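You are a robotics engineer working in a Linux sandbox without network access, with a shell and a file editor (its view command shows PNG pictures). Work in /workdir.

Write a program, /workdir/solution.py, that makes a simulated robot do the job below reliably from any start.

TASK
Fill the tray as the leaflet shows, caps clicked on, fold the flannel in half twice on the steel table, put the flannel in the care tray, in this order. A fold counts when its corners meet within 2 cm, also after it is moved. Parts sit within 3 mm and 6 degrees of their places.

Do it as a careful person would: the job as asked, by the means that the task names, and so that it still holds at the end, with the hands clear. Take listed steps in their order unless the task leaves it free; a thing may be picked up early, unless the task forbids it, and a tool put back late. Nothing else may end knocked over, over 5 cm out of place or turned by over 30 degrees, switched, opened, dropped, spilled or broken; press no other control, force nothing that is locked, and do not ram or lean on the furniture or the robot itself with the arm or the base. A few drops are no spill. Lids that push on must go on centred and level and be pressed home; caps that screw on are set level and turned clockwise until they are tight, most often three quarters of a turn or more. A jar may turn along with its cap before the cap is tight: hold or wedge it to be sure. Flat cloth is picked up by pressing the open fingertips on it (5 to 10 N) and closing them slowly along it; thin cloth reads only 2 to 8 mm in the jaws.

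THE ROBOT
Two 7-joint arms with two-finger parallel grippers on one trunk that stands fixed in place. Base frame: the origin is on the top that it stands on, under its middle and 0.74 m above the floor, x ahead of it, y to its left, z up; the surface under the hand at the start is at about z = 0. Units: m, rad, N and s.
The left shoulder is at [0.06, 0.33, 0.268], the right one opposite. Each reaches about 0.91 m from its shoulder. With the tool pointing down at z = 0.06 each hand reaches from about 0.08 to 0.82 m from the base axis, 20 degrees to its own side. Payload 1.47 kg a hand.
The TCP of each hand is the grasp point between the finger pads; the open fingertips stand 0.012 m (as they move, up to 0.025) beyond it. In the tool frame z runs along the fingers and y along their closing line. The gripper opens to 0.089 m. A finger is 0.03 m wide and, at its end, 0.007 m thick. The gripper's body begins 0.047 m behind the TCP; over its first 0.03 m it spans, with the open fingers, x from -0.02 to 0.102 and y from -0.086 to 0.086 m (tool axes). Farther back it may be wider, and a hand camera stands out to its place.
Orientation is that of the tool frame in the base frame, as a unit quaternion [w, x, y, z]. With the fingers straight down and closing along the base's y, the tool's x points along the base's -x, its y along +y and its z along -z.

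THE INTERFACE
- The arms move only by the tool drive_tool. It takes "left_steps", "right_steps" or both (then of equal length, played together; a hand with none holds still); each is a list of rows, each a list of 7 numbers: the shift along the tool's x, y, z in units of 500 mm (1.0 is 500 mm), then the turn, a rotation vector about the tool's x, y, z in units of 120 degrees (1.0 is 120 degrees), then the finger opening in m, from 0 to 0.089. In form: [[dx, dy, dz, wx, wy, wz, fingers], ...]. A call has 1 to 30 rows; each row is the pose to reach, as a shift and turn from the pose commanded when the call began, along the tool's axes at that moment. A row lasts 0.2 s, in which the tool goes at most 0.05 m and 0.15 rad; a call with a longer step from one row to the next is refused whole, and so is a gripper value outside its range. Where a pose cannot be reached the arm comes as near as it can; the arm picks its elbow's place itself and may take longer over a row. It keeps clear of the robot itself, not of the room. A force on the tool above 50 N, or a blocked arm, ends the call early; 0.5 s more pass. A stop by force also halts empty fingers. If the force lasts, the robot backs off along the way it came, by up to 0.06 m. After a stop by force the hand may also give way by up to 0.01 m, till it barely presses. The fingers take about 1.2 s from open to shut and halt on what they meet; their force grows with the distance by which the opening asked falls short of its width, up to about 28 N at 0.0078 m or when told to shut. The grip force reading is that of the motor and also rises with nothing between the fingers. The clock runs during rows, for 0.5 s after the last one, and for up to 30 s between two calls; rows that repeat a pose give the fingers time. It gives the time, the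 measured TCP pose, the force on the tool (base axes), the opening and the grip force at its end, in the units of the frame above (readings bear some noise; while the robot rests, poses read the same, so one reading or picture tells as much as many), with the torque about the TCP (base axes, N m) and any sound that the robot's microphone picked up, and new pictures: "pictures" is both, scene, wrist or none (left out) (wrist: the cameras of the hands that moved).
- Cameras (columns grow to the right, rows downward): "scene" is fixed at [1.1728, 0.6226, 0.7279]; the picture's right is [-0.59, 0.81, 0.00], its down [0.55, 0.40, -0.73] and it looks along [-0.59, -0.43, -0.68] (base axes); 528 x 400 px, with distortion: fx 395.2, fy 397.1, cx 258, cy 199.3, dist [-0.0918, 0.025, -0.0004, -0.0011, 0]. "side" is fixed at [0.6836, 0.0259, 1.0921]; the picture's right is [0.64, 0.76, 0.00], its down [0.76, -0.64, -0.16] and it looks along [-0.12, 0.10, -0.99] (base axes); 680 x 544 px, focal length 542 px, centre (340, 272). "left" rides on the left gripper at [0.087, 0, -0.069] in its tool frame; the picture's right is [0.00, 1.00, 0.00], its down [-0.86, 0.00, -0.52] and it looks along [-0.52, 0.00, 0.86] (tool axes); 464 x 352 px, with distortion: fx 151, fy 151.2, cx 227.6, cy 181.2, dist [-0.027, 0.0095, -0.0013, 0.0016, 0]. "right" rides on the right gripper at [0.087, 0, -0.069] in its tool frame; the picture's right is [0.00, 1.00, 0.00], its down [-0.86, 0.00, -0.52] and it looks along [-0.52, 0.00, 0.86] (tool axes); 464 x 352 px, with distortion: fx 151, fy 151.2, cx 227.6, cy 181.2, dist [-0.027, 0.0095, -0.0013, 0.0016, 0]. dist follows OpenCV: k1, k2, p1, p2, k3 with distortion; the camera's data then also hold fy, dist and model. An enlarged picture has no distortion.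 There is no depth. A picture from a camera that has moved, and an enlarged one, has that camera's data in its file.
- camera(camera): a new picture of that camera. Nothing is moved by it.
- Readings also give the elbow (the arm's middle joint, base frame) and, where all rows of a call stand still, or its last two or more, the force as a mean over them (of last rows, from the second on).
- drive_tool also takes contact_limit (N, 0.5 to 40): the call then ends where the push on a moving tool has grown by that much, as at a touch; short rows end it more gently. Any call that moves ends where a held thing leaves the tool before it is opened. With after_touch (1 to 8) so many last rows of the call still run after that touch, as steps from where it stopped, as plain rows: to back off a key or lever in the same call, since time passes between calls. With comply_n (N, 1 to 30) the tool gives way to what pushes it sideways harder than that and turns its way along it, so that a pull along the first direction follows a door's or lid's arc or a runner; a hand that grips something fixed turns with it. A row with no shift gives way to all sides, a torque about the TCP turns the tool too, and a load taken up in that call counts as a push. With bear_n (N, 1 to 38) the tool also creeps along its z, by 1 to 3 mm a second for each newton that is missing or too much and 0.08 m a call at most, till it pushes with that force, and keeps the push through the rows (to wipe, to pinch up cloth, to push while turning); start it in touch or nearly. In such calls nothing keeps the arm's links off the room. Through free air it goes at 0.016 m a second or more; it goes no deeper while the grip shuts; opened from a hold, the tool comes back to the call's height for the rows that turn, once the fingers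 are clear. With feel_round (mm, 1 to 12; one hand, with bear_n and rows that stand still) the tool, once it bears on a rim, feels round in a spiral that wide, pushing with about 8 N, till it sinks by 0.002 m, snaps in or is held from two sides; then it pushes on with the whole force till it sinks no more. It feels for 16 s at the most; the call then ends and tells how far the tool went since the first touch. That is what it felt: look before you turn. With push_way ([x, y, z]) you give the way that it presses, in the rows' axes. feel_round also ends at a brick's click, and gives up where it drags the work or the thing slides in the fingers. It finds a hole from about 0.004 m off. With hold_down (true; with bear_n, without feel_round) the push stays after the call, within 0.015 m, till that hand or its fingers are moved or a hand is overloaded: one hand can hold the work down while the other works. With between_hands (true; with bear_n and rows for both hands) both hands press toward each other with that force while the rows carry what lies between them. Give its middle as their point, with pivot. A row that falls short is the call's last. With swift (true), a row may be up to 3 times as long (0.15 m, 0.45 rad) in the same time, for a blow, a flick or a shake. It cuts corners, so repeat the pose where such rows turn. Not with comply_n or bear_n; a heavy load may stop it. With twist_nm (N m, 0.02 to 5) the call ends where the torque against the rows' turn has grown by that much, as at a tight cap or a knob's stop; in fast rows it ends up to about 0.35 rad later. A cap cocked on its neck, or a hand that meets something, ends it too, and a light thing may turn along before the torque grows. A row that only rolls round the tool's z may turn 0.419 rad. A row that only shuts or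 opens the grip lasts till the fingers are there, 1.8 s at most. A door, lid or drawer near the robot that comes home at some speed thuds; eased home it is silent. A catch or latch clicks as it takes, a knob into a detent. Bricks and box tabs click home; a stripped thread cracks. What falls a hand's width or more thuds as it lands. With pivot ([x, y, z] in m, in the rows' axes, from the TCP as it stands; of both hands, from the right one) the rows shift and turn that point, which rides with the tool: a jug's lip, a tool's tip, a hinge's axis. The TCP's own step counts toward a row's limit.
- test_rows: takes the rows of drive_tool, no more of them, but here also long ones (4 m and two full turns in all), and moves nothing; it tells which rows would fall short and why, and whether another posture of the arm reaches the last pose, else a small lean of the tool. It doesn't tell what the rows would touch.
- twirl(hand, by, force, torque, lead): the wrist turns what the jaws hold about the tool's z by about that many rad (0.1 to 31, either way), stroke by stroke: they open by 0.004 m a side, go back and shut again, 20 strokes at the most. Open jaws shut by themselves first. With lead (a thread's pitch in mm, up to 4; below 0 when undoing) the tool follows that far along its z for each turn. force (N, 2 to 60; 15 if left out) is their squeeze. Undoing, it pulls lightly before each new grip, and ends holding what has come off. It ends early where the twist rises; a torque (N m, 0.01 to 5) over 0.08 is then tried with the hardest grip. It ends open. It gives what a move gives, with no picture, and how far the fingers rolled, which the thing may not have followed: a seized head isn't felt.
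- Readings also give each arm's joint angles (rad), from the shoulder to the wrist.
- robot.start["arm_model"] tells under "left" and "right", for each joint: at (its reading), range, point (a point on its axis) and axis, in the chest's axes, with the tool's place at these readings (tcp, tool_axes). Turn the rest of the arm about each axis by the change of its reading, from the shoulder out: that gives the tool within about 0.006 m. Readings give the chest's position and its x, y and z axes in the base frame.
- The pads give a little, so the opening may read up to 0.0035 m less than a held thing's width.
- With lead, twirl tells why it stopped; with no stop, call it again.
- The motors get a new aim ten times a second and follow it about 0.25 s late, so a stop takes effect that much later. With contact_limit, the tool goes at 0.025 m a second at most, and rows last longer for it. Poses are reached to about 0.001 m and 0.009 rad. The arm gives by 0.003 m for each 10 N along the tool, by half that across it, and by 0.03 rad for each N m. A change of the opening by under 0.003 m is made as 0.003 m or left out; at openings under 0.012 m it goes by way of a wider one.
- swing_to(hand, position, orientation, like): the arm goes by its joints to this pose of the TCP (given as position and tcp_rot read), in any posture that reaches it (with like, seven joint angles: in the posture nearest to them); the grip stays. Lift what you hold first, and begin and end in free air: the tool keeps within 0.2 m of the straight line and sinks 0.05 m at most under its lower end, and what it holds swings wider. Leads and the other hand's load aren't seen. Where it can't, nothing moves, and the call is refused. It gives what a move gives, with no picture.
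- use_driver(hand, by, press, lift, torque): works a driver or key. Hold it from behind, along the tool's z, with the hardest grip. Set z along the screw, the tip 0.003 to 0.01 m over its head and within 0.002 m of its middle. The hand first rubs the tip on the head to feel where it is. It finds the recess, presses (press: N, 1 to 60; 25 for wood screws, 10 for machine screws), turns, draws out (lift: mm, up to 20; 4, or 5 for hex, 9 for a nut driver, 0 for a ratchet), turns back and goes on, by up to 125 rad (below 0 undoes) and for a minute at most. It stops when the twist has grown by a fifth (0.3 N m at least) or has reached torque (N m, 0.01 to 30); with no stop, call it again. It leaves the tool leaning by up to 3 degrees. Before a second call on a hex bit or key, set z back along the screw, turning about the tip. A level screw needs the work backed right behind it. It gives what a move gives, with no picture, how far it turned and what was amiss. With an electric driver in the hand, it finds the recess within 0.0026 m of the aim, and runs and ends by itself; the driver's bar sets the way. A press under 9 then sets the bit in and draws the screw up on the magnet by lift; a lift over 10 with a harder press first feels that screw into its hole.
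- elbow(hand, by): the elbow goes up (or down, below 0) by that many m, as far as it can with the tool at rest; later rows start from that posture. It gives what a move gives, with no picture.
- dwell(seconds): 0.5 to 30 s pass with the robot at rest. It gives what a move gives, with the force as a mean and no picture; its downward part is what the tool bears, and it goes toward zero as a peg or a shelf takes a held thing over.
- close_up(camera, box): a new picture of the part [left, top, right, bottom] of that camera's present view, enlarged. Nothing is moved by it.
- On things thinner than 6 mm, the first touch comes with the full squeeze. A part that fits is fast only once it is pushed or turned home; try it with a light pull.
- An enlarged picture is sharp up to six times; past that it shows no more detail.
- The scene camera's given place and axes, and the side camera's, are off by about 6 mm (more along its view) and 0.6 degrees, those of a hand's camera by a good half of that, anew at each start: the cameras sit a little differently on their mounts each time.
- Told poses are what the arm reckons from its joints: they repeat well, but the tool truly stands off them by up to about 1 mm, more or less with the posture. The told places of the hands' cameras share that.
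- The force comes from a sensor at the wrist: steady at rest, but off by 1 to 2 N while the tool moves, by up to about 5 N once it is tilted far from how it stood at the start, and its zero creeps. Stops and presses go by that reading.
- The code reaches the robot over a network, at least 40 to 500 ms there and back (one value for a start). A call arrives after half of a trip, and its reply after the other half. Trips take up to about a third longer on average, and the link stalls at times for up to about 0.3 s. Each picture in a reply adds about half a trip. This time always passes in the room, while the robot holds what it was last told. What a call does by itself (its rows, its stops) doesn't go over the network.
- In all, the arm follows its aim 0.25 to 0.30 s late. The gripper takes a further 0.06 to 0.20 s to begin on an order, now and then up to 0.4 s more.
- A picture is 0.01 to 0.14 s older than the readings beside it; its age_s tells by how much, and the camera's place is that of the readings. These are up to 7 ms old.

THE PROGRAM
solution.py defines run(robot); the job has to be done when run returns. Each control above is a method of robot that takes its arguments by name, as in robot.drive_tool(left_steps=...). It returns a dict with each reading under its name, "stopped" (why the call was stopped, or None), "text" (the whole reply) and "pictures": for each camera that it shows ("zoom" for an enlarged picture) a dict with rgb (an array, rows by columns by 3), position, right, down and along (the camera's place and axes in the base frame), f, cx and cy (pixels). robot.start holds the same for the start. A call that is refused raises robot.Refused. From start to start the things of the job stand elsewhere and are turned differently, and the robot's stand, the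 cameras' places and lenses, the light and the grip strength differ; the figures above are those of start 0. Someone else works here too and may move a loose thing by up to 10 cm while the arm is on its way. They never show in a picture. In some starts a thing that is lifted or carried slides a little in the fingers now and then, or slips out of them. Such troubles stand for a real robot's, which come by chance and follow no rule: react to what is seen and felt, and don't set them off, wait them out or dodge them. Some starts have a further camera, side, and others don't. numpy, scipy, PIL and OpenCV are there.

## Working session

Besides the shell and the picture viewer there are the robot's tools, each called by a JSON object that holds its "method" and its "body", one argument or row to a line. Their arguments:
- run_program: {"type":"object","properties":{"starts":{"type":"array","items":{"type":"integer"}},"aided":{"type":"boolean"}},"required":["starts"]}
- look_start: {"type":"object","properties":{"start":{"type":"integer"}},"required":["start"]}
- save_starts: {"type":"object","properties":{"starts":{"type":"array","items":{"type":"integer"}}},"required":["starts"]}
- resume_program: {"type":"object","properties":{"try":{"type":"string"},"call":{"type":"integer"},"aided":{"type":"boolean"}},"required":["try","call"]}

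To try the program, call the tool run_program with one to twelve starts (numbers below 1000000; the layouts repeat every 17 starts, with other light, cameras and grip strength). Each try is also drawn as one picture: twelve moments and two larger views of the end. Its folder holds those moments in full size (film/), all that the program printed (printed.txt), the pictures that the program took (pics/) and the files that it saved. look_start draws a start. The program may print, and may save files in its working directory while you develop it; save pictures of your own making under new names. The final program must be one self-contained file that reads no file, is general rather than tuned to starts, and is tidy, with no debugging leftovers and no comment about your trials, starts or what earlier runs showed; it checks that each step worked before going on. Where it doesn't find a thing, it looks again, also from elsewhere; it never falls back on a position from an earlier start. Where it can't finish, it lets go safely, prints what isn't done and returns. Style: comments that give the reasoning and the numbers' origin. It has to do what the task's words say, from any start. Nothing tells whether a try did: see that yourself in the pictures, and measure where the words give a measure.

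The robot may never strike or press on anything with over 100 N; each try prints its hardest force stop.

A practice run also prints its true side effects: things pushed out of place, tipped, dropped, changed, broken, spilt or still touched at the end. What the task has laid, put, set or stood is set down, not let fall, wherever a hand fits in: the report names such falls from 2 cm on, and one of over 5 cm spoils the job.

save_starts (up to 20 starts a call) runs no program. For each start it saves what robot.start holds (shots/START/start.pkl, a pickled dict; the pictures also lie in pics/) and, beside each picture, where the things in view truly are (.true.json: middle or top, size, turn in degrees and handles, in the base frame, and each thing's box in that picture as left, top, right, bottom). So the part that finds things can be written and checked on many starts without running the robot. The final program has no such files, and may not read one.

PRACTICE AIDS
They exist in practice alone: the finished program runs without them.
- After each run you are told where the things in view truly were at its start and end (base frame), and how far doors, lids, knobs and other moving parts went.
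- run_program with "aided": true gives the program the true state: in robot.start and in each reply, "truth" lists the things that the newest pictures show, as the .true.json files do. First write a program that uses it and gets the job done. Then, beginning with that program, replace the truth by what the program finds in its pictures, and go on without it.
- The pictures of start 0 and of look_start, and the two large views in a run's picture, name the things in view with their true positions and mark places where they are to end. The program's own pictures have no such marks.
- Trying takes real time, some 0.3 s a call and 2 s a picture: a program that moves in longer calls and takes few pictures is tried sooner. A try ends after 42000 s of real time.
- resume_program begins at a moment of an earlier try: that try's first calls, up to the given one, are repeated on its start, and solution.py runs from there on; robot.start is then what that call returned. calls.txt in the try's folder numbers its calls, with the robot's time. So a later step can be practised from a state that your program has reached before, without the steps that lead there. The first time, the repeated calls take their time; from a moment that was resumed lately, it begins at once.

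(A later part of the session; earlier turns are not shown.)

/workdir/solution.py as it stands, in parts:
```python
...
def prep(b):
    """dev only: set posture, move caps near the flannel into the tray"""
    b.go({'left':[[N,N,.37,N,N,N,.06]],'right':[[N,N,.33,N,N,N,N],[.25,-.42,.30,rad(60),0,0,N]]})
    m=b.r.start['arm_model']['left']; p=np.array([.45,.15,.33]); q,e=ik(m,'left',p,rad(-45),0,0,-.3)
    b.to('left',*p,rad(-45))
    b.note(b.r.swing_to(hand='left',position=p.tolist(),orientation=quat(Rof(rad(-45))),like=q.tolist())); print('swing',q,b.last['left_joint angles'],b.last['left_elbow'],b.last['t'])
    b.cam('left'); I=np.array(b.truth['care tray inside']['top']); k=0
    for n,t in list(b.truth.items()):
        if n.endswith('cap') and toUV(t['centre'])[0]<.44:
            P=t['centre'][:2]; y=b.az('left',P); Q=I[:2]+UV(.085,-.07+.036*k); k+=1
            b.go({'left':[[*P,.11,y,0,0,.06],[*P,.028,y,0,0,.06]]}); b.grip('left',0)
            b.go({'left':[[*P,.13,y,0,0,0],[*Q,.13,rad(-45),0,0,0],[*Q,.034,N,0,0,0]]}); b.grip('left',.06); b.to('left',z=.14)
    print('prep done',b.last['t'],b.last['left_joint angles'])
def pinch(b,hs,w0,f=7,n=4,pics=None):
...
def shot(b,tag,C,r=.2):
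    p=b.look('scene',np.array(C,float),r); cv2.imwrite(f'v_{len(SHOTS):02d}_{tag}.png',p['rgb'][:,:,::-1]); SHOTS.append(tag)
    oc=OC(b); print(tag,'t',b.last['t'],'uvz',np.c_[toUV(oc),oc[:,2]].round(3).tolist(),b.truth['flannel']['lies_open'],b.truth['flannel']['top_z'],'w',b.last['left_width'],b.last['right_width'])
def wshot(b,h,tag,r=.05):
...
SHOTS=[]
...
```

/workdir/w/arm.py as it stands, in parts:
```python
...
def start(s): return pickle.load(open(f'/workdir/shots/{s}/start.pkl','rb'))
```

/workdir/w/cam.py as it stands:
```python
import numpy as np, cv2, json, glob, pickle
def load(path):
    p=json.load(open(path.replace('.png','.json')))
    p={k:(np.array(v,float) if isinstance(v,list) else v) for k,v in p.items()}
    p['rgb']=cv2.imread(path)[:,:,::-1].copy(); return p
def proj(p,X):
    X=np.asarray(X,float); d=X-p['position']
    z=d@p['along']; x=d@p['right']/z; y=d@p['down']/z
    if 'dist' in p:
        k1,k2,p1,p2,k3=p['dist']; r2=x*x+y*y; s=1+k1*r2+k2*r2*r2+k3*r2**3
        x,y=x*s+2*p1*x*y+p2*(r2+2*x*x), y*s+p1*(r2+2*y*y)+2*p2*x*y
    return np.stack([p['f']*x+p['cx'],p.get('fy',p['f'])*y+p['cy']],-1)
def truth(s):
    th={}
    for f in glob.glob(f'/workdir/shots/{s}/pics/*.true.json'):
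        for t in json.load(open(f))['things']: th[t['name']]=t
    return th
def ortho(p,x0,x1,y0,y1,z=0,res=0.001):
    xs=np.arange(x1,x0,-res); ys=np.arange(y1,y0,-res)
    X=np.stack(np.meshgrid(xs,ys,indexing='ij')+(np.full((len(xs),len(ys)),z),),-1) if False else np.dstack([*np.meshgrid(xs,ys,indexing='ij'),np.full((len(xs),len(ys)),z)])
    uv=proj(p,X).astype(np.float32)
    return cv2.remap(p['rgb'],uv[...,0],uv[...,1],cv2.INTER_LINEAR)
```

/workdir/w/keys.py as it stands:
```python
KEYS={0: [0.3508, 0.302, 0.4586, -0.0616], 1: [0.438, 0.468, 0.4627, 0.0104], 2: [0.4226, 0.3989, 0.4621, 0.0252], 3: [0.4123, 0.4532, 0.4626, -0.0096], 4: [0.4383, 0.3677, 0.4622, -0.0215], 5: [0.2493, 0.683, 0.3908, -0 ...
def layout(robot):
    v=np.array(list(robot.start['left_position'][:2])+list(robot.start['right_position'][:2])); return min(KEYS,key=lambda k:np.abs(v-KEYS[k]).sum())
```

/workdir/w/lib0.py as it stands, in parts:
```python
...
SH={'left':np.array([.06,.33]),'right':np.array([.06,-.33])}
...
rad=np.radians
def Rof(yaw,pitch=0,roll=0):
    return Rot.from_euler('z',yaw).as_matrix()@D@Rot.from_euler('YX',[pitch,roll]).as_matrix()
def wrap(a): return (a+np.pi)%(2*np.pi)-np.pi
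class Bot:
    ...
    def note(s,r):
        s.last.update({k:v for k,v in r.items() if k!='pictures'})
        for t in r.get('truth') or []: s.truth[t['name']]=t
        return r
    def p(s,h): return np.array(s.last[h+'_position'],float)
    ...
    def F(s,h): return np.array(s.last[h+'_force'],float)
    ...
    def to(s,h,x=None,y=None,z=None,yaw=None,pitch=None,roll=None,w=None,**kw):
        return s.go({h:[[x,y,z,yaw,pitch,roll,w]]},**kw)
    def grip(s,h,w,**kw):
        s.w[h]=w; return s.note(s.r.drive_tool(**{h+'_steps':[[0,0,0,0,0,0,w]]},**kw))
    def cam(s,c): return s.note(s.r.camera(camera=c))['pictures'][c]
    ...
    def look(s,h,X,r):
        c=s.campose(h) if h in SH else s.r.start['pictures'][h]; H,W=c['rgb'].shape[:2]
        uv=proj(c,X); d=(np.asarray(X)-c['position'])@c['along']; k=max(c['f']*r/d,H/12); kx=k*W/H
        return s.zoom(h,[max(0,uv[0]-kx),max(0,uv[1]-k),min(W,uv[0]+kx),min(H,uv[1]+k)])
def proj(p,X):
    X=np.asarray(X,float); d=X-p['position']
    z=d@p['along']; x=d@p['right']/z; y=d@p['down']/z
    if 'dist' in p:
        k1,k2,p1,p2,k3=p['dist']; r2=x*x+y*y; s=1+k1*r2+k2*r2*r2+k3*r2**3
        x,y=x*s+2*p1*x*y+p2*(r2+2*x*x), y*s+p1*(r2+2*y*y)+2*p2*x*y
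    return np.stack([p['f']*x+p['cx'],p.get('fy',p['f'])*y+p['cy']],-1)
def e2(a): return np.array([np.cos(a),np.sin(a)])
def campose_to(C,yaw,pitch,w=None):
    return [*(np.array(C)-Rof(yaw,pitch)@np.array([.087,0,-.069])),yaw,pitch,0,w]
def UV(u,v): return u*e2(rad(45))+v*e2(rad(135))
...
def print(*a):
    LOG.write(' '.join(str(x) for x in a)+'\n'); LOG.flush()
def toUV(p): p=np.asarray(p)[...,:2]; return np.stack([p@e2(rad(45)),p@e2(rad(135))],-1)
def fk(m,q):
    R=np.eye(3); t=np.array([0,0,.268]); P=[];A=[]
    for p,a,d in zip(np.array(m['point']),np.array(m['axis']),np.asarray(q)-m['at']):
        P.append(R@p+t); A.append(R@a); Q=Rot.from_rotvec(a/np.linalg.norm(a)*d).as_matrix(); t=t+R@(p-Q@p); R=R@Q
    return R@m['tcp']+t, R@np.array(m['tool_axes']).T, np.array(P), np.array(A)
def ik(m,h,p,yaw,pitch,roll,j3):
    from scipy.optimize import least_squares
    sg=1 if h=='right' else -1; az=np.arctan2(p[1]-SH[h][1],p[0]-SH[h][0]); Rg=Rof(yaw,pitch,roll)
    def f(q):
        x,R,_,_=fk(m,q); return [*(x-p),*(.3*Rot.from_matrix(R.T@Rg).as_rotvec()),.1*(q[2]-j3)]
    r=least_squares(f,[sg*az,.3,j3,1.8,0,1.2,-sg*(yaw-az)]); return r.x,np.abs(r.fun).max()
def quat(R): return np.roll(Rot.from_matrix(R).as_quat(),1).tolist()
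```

```bash
cd /workdir; python3 - <<'E'
import sys; sys.path.insert(0,'w')
from cam import *
import numpy as np
def uv(p): p=np.array(p)[...,:2]; return np.stack([p@[.7071,.7071],p@[-.7071,.7071]],-1)
for s in range(17):
    t=truth(s); f=t.get('flannel'); tr=t.get('care tray') or t.get('care tray inside')
    if not f: print(s,'no flannel',t.keys()); continue
    print(s,'edge',round(uv(t['steel table']['top'])[1]-.345,3),'fl',uv(f['centre']).round(2),'c2',uv(f['own_corners'][2]).round(2),f['own_corners'][2][2],'c3',uv(f['own_corners'][3]).round(2),f['own_corners'][3][2],'tray',tr and uv(tr.get('centre',tr.get('top'))).round(2),tr and tr['yaw'])
    print('    ',' '.join(f"{n.split()[0][:2]}{'c' if 'cap' in n else 'B'}{uv(x['centre']).round(2)}" for n,x in t.items() if n not in('flannel','steel table','care tray','care tray inside') and 'centre' in x and 'leaflet' not in n and 'socket' not in n and uv(x['centre'])[0]<.55))
print(truth(0).keys()); print(truth(0)['flannel'])
E
```

```text
0 edge -0.4 fl [ 0.2  -0.15] c2 [ 0.23 -0.12] 0.058 c3 [ 0.18 -0.28] 0.003 tray [ 0.6  -0.15] 45.0
     blc[ 0.35 -0.38] whc[ 0.34 -0.24] yec[ 0.15 -0.35]
1 edge -0.4 fl [ 0.14 -0.26] c2 [ 0.27 -0.19] 0.021 c3 [ 0.11 -0.38] 0.003 tray [ 0.59 -0.14] -142.0
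     orc[ 0.24 -0.33] blc[ 0.33 -0.23] whc[ 0.38 -0.29] yec[ 0.45 -0.36] rec[ 0.53 -0.33]
2 edge -0.4 fl [ 0.17 -0.28] c2 [ 0.32 -0.22] 0.032 c3 [ 0.14 -0.4 ] 0.003 tray [ 0.49 -0.16] 144.0
     whc[ 0.54 -0.36] yec[ 0.43 -0.39]
3 edge -0.4 fl [ 0.18 -0.18] c2 [ 0.31 -0.11] 0.003 c3 [ 0.17 -0.3 ] 0.003 tray [ 0.6  -0.15] 45.0
     orc[ 0.32 -0.27] blc[ 0.43 -0.27] whc[ 0.34 -0.11] yec[ 0.39 -0.36] rec[ 0.44 -0.38]
4 edge -0.45 fl [ 0.13 -0.28] c2 [ 0.21 -0.16] 0.011 c3 [ 0.1  -0.39] 0.016 tray [ 0.55 -0.2 ] 45.0
     whc[ 0.38 -0.31] yec[ 0.28 -0.32]
5 edge -0.4 fl [ 0.18 -0.16] c2 [ 0.26 -0.05] 0.013 c3 [ 0.16 -0.28] 0.011 tray [ 0.54 -0.14] 135.0
     orc[ 0.33 -0.22] blc[ 0.23 -0.36] whc[ 0.38 -0.28] yec[ 0.51 -0.33] rec[ 0.45 -0.31]
6 edge -0.45 fl [ 0.18 -0.21] c2 [ 0.27 -0.07] 0.003 c3 [ 0.22 -0.34] 0.003 tray [ 0.55 -0.2 ] 45.0
     blc[ 0.21 -0.42] whc[ 0.27 -0.35] yec[ 0.35 -0.31] rec[ 0.48 -0.39]
7 edge -0.4 fl [ 0.16 -0.25] c2 [ 0.29 -0.19] 0.003 c3 [ 0.1  -0.29] 0.019 tray [ 0.6  -0.15] 45.0
     whc[ 0.52 -0.35] yec[ 0.4  -0.26]
8 edge -0.4 fl [ 0.15 -0.21] c2 [ 0.24 -0.1 ] 0.011 c3 [ 0.13 -0.33] 0.015 tray [ 0.6  -0.15] 45.0
     orc[ 0.34 -0.22] blc[ 0.2 -0.4] yec[ 0.43 -0.29] rec[ 0.35 -0.12]
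9 edge -0.35 fl [ 0.15 -0.15] c2 [ 0.23 -0.02] 0.003 c3 [ 0.2  -0.27] 0.003 tray [ 0.6 -0.1] 45.0
     orc[ 0.4  -0.22] blc[ 0.38 -0.13] whc[ 0.28 -0.25] yec[ 0.38 -0.34] rec[ 0.46 -0.28]
10 edge -0.35 fl [ 0.2  -0.13] c2 [0.28 0.  ] 0.003 c3 [ 0.24 -0.24] 0.003 tray [ 0.6 -0.1] 45.0
     blc[ 0.28 -0.24] whc[ 0.27 -0.31] yec[ 0.34 -0.31] rec[ 0.39 -0.12]
11 edge -0.4 fl [ 0.17 -0.19] c2 [ 0.29 -0.1 ] 0.021 c3 [ 0.16 -0.32] 0.003 tray [ 0.6  -0.15] 45.0
     swB[ 0.55 -0.35] yec[ 0.48 -0.35] rec[ 0.37 -0.11]
12 edge -0.4 fl [ 0.2  -0.26] c2 [ 0.28 -0.13] 0.003 c3 [ 0.24 -0.37] 0.003 tray [ 0.6  -0.15] 45.0
     whc[ 0.54 -0.38] yec[ 0.43 -0.25] rec[ 0.49 -0.32]
13 edge -0.45 fl [ 0.12 -0.24] c2 [ 0.28 -0.19] 0.003 c3 [ 0.08 -0.36] 0.003 tray [ 0.5  -0.21] -142.0
     orc[ 0.5  -0.44] whc[ 0.14 -0.42] yec[ 0.27 -0.37] rec[ 0.55 -0.43]
14 edge -0.45 fl [ 0.13 -0.21] c2 [ 0.2  -0.09] 0.012 c3 [ 0.1  -0.33] 0.016 tray [ 0.55 -0.2 ] 45.0
     orc[ 0.32 -0.37] blc[ 0.52 -0.42] whc[ 0.32 -0.17] yec[ 0.44 -0.42] rec[ 0.37 -0.37]
15 edge -0.4 fl [ 0.17 -0.17] c2 [ 0.24 -0.04] 0.003 c3 [ 0.26 -0.28] 0.003 tray [ 0.5  -0.15] 52.0
     whc[ 0.4  -0.37] yec[ 0.48 -0.38] rec[ 0.55 -0.37]
16 edge -0.4 fl [ 0.21 -0.16] c2 [ 0.31 -0.06] 0.004 c3 [ 0.17 -0.22] 0.011 tray [ 0.6  -0.15] 45.0
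     blc[ 0.31 -0.29] whc[ 0.41 -0.35] yec[ 0.35 -0.24] rec[ 0.43 -0.23]
dict_keys(['antiseptic spray bottle', 'mouth drops bottle', 'wound gel jar', 'wound powder shaker', 'swab tube', 'orange cap', 'blue cap', 'white cap', 'yellow cap', 'red cap', 'flannel', 'steel table', 'care tray inside', 'leaflet', 'care tray'])
{'name': 'flannel', 'centre': [0.245, 0.031, 0.021], 'corners': [[0.135, -0.04, 0.012], [0.322, -0.071, 0.003], [0.359, 0.075, 0.045], [0.265, 0.125, 0.003]], 'top_z': 0.058, 'own_corners': [[0.175, -0.036, 0.003], [0.222, 0.057, 0.003], [0.247, 0.084, 0.058], [0.322, -0.071, 0.003]], 'lies_open': 0.3, 'box': [38, 7, 152, 139]}
```

```bash
cd /workdir; cat > w/cl1.py <<'E'
import pickle
N=None; DATA=[]; SHOTS=[]
un=lambda x:x/np.linalg.norm(x)
U=e2(rad(45)); V=e2(rad(135))
def nearyaw(b,h,P,yaw,mod=2*np.pi,off=0):
    az=b.az(h,P)+off; return az+(yaw-az+mod/2)%mod-mod/2
def swivel(m,q):
    x,R,P,A=fk(m,q); s=np.array([.06,.33,.268]); a=P[4]-s; a/=np.linalg.norm(a); e=P[3]-s; e-=a*(e@a)
    up=np.array([0,0,1.])-a*a[2]; up/=np.linalg.norm(up); return round(np.degrees(np.arctan2(e@np.cross(up,a),e@up)))
def sw(b): return swivel(b.r.start['arm_model']['left'],b.last['left_joint angles'])
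PARK=[*UV(.02,-.5),.25,rad(0),0,0,.06]
def prep(b):
    m=b.r.start['arm_model']['left']
    b.go({'left':[[N,N,.37,N,N,N,.06],[.58,.30,.33,rad(-45),0,0,N],[.66,.33,.25,rad(-45),0,0,N]],'right':[[N,N,.3,N,N,N,N],PARK,PARK]})
    q,e=ik(m,'left',b.p('left'),rad(-45),0,0,-.9)
    try: b.note(b.r.swing_to(hand='left',position=b.p('left').tolist(),orientation=quat(Rof(rad(-45))),like=q.tolist()))
    except b.r.Refused as e: print('refused',e)
    print('swivel',sw(b)); b.cam('left'); I=np.array(b.truth['care tray inside']['top']); k=0
    for n,t in list(b.truth.items()):
        if n.endswith('cap') and toUV(t['centre'])[0]<.44:
            P=t['centre'][:2]; y=b.az('left',P); Q=I[:2]+UV(.085,-.07+.036*k); k+=1
            b.go({'left':[[*P,.13,y,0,0,.06],[*P,.028,y,0,0,.06]]}); b.grip('left',0)
            b.go({'left':[[*P,.13,y,0,0,0],[*Q,.13,rad(-45),0,0,0],[*Q,.034,N,0,0,0]]}); b.grip('left',.06); b.to('left',z=.14)
    print('prep done',b.last['t'],sw(b))
def OC(b): return np.array(b.truth['flannel']['own_corners'])
def save(p,tag): cv2.imwrite(f'v_{len(SHOTS):02d}_{tag}.png',p['rgb'][:,:,::-1]); SHOTS.append(tag)
def rep(b,tag):
    oc=OC(b); print(tag,'t',round(b.last['t']),'uvz',(1000*np.c_[toUV(oc),oc[:,2]]).round().astype(int).tolist(),b.truth['flannel']['lies_open'],b.truth['flannel']['top_z'],'w',b.last['left_width'],b.last['right_width'],'sw',sw(b))
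def shot(b,tag,C,r=.2):
    save(b.look('scene',np.array(C,float),r),tag); rep(b,tag)
def wshot(b,h,tag,r=.05):
    p=b.look(h,b.p(h)+b.R(h)@[0,0,.025],r); save(p,tag); keep(b,tag,p,h); return p
def keep(b,tag,p,h):
    DATA.append(dict(tag=tag,pic=p,h=h,p=b.p(h),R=b.R(h),truth=b.truth['flannel'])); pickle.dump(DATA,open('data.pkl','wb'))
def top(b,tag,C,H=.33,r=.22):
    "left camera over C, right hand parked"
    y=nearyaw(b,'left',C,rad(-45))
    b.go({'left':[[N,N,max(.13,b.p('left')[2]),N,N,N,N],campose_to([*C[:2],H],y,rad(15),.089)],'right':[[N,N,max(.13,b.p('right')[2]),N,N,N,N],PARK]})
    p=b.look('left',[*C[:2],0],r); save(p,tag); keep(b,tag,p,'left'); rep(b,tag); return p
def teal(p):
    L=np.log(cv2.GaussianBlur(p['rgb'].astype(np.float32),(0,0),.8)+8); return L[...,1]-.65*L[...,0]-.35*L[...,2]
def bisector(p,c,r=.04):
    g=np.dstack(np.meshgrid(np.arange(-r,r,.001),np.arange(-r,r,.001))); X=np.dstack([g+c[:2],np.full(g.shape[:2],c[2])]); uv=proj(p,X).astype(np.float32)
    m=(cv2.remap(teal(p),uv[...,0],uv[...,1],1)>.3)&(np.linalg.norm(g,axis=2)<r); d=g[m].mean(0); return np.arctan2(d[1],d[0])
def pinch(b,hs,w0,f=7,pin=None):
    "pin: hand -> base direction toward the finger that stays still"
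    b.note(b.r.drive_tool(**{h+'_steps':[[0,0,0,0,0,0,w0]]*3 for h in hs},bear_n=f)); t=b.last['t']; z=[b.p(h)[2].round(4) for h in hs]
    ws=list(np.linspace(w0,0,int(w0/.004)+1)[1:]); rows={}
    for h in hs:
        d=b.R(h).T@[*pin[h],0] if pin else np.zeros(3)
        rows[h+'_steps']=[[*(d*(w0-w)/2/.5).tolist(),0,0,0,float(w)] for w in ws+[0]]; b.w[h]=0
    r=b.note(b.r.drive_tool(**rows,bear_n=f))
    print('pinch',r['stopped'],'dt',round(b.last['t']-t,1),'z0',z,[(h,b.last[h+'_width'],(1000*toUV(b.p(h))).round(),b.p(h)[2].round(4),b.F(h)[2]) for h in hs])
def site(b):
    T=b.truth['steel table']; vmin=toUV(T['top'])[1]-.345; tr=b.truth['care tray']; a=rad(tr['yaw'])
    um=min(toUV(np.array(tr['centre'][:2])+i*.125*e2(a)+j*.1375*e2(a+np.pi/2))[0] for i in(-1,1) for j in(-1,1))
    return min(um-.175,.24),vmin+.185
def release(b,hs,w=.05):
    b.go({h:[[N,N,N,N,N,N,w]] for h in hs},hold=1)
def flatten(b,i,j,p):
    oc=OC(b)
    if toUV(oc[i])[0]<toUV(oc[j])[0]: i,j=j,i
    st={}; pin={}; fin={}
    for h,k,a1 in (('left',i,rad(180)),('right',j,rad(90))):
        a=bisector(p,oc[k]); P=oc[k][:2]+.015*e2(a); pin[h]=e2(a)
        da=wrap(a1-a); y=nearyaw(b,h,P,a+np.pi/2+da/2,np.pi)-da/2; fin[h]=y+da
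        st[h]=[[*P,.15,y,0,0,.06],[*P,oc[k][2]+.033,y,0,0,.06]]; print(h,k,'bis',np.degrees([a,y,y+da]).round())
    b.go(st); pinch(b,SH,.06); wshot(b,'left','pinchL'); wshot(b,'right','pinchR')
    u,v=site(b)
    def go(pts,**kw):
        return b.go({'left':[[*UV(u+hw,v),z,fin['left'],0,0,0] for hw,v,z in pts],'right':[[*UV(u-hw,v),z,fin['right'],0,0,0] for hw,v,z in pts]},**kw)
    b.go({h:[[N,N,.2,N,N,N,N]] for h in SH},step=.035)
    go([(.115,v+.15,.37)],step=.035); shot(b,'hang',[*UV(u,v+.15),.2])
    if min(b.last['left_width'],b.last['right_width'])<.0008: print('lost')
    go([(.16,v+.15,.37)],step=.005,contact_limit=2); hw=np.linalg.norm(b.p('left')-b.p('right'))/2-.003; print('hw',hw,b.F('left'),b.F('right'))
    go([(hw,v+.2,.37)],step=.03); shot(b,'taut',[*UV(u,v+.2),.2])
    go([(hw,v+.17,.32),(hw,v-.07,.08),(hw,v-.135,.04)],step=.035); shot(b,'laid',[*UV(u,v),.02])
    release(b,SH); return top(b,'flat',UV(u,v))
E
cat > w/e5.py <<'E'
def fold1(b,var):
    oc=OC(b)[:,:2]; o=np.argsort(toUV(oc)[:,1]); A=sorted(oc[o[:2]],key=lambda p:-toUV(p)[0]); B=sorted(oc[o[2:]],key=lambda p:-toUV(p)[0]); C=[*oc.mean(0),.02]
    st={};pin={};paths={}; w0=.05
    for h,a,c,ao,co in (('left',A[0],B[0],A[1],B[1]),('right',A[1],B[1],A[0],B[0])):
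        e=un(ao-a); n=un(c-a); ye=nearyaw(b,h,a,np.arctan2(e[1],e[0])); tilt=0
        if var in 'abc':
            P=a+.018*e+.02*n; y=ye; pin[h]=n; G=P+(0 if var=='a' else .025*n); Q=c+.018*un(co-c)-.045*n-(.025*n if var=='a' else 0)
            if var=='c': tilt=rad(35)*np.sign(Rof(y)[:2,1]@n)
        if var=='d': P=a+.022*e+.016*n; y=nearyaw(b,h,a,np.arctan2(n[1],n[0]),np.pi); pin[h]=e; G=P+.025*e; Q=c+.047*un(co-c)-.025*n
        if var=='f':
            d=un(e+n); w0=.06; P=a+.015*d; y=nearyaw(b,h,a,np.arctan2(d[1],d[0])+np.pi/2,np.pi); pin[h]=d; G=P+.03*d; Q=c+.032*un(co-c)-.032*n
        if var=='e':
            P=(a+c)/2+.018*e; y=ye; G=P
            paths[h]=[[*P,.19,y,0,0,0],[*(P+.06*n),.19,y,0,0,0],[*(P+.04*n),.15,y,0,0,0],[*(P-.08*n),.06,y,0,0,0],[*(P-.12*n),.04,y,0,0,0]]
        else:
            paths[h]=[[*(G+(Q-G)*s),z,y,0,tilt*k,0] for s,z,k in((.08,.07,0),(.42,.135,.5),(.58,.135,.8),(.9,.07,1),(1,.042,1))]
        st[h]=[[*P,.13,y,0,0,w0],[*P,.036,y,0,0,w0]]
    b.go(st); pinch(b,SH,w0,pin=None if var in 'ae' else pin); wshot(b,'right','f1pinch')
    b.go({h:p[:2] for h,p in paths.items()},step=.025); shot(b,'f1up',C)
    b.go({h:p[2:] for h,p in paths.items()},step=.025); wshot(b,'right','f1down',.07); rep(b,'f1down')
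    release(b,SH); top(b,'fold1',OC(b).mean(0))
def fold2(b,var):
    oc=OC(b)[:,:2]; o=np.argsort(toUV(oc)[:,0]); a=oc[o[:2]].mean(0); c=oc[o[2:]].mean(0); n=un(c-a); e=np.array([n[1],-n[0]]); C=[*oc.mean(0),.02]
    e*=np.sign(e@(np.array(b.truth['flannel']['centre'][:2])-a)); h='right'; w0=.06
    y=nearyaw(b,h,a,np.arctan2(e[1],e[0]),np.pi); tilt=rad(35)*np.sign(Rof(y)[:2,1]@n)*(var=='t')
    if var in 'pt':
        P=a+.065*e+.02*n; G=P+.03*n; Q=c+.065*e-.05*n
        pa=[[*(G+(Q-G)*s),z,y,0,tilt*k,0] for s,z,k in((.08,.07,0),(.42,.135,.5),(.58,.135,.8),(.9,.08,1),(1,.052,1))]
    else:
        P=(a+c)/2+.07*e; pa=[[*P,.19,y,0,0,0],[*(P+.06*n),.19,y,0,0,0],[*(P+.04*n),.15,y,0,0,0],[*(P-.08*n),.06,y,0,0,0],[*(P-.12*n),.045,y,0,0,0]]
    b.go({'left':[[.5,.25,.3,N,0,0,N]]}); b.go({h:[[*P,.12,y,0,0,w0],[*P,.045,y,0,0,w0]]}); pinch(b,[h],w0,f=9,pin={h:n} if var in 'pt' else None); wshot(b,h,'f2pinch')
    b.go({h:pa[:2]},step=.025); shot(b,'f2up',C); b.go({h:pa[2:]},step=.025); shot(b,'f2down',C)
    release(b,[h],.06); top(b,'fold2',np.array(b.truth['flannel']['centre']),r=.16); shot(b,'end',b.truth['flannel']['centre'],.13)
def run(robot):
    b=Bot(robot); k=layout(robot); prep(b)
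    var={1:'ap',2:'bp',3:'ct',4:'dm',6:'em',7:'fp',9:'at',10:'bm',11:'cp',12:'dt',15:'ep',16:'ft'}[k]; print('variant',k,var)
    p=top(b,'heap',np.array(b.truth['flannel']['centre']))
    for n in range(2):
        p=flatten(b,2,3,p)
        if b.truth['flannel']['lies_open']>.9: break
    else: return
    fold1(b,var[0]); fold2(b,var[1])
E
cat w/lib0.py w/keys.py w/cl1.py w/e5.py > solution.py; python3 -c "import ast;ast.parse(open('solution.py').read())"
```

```text
(no output)
```

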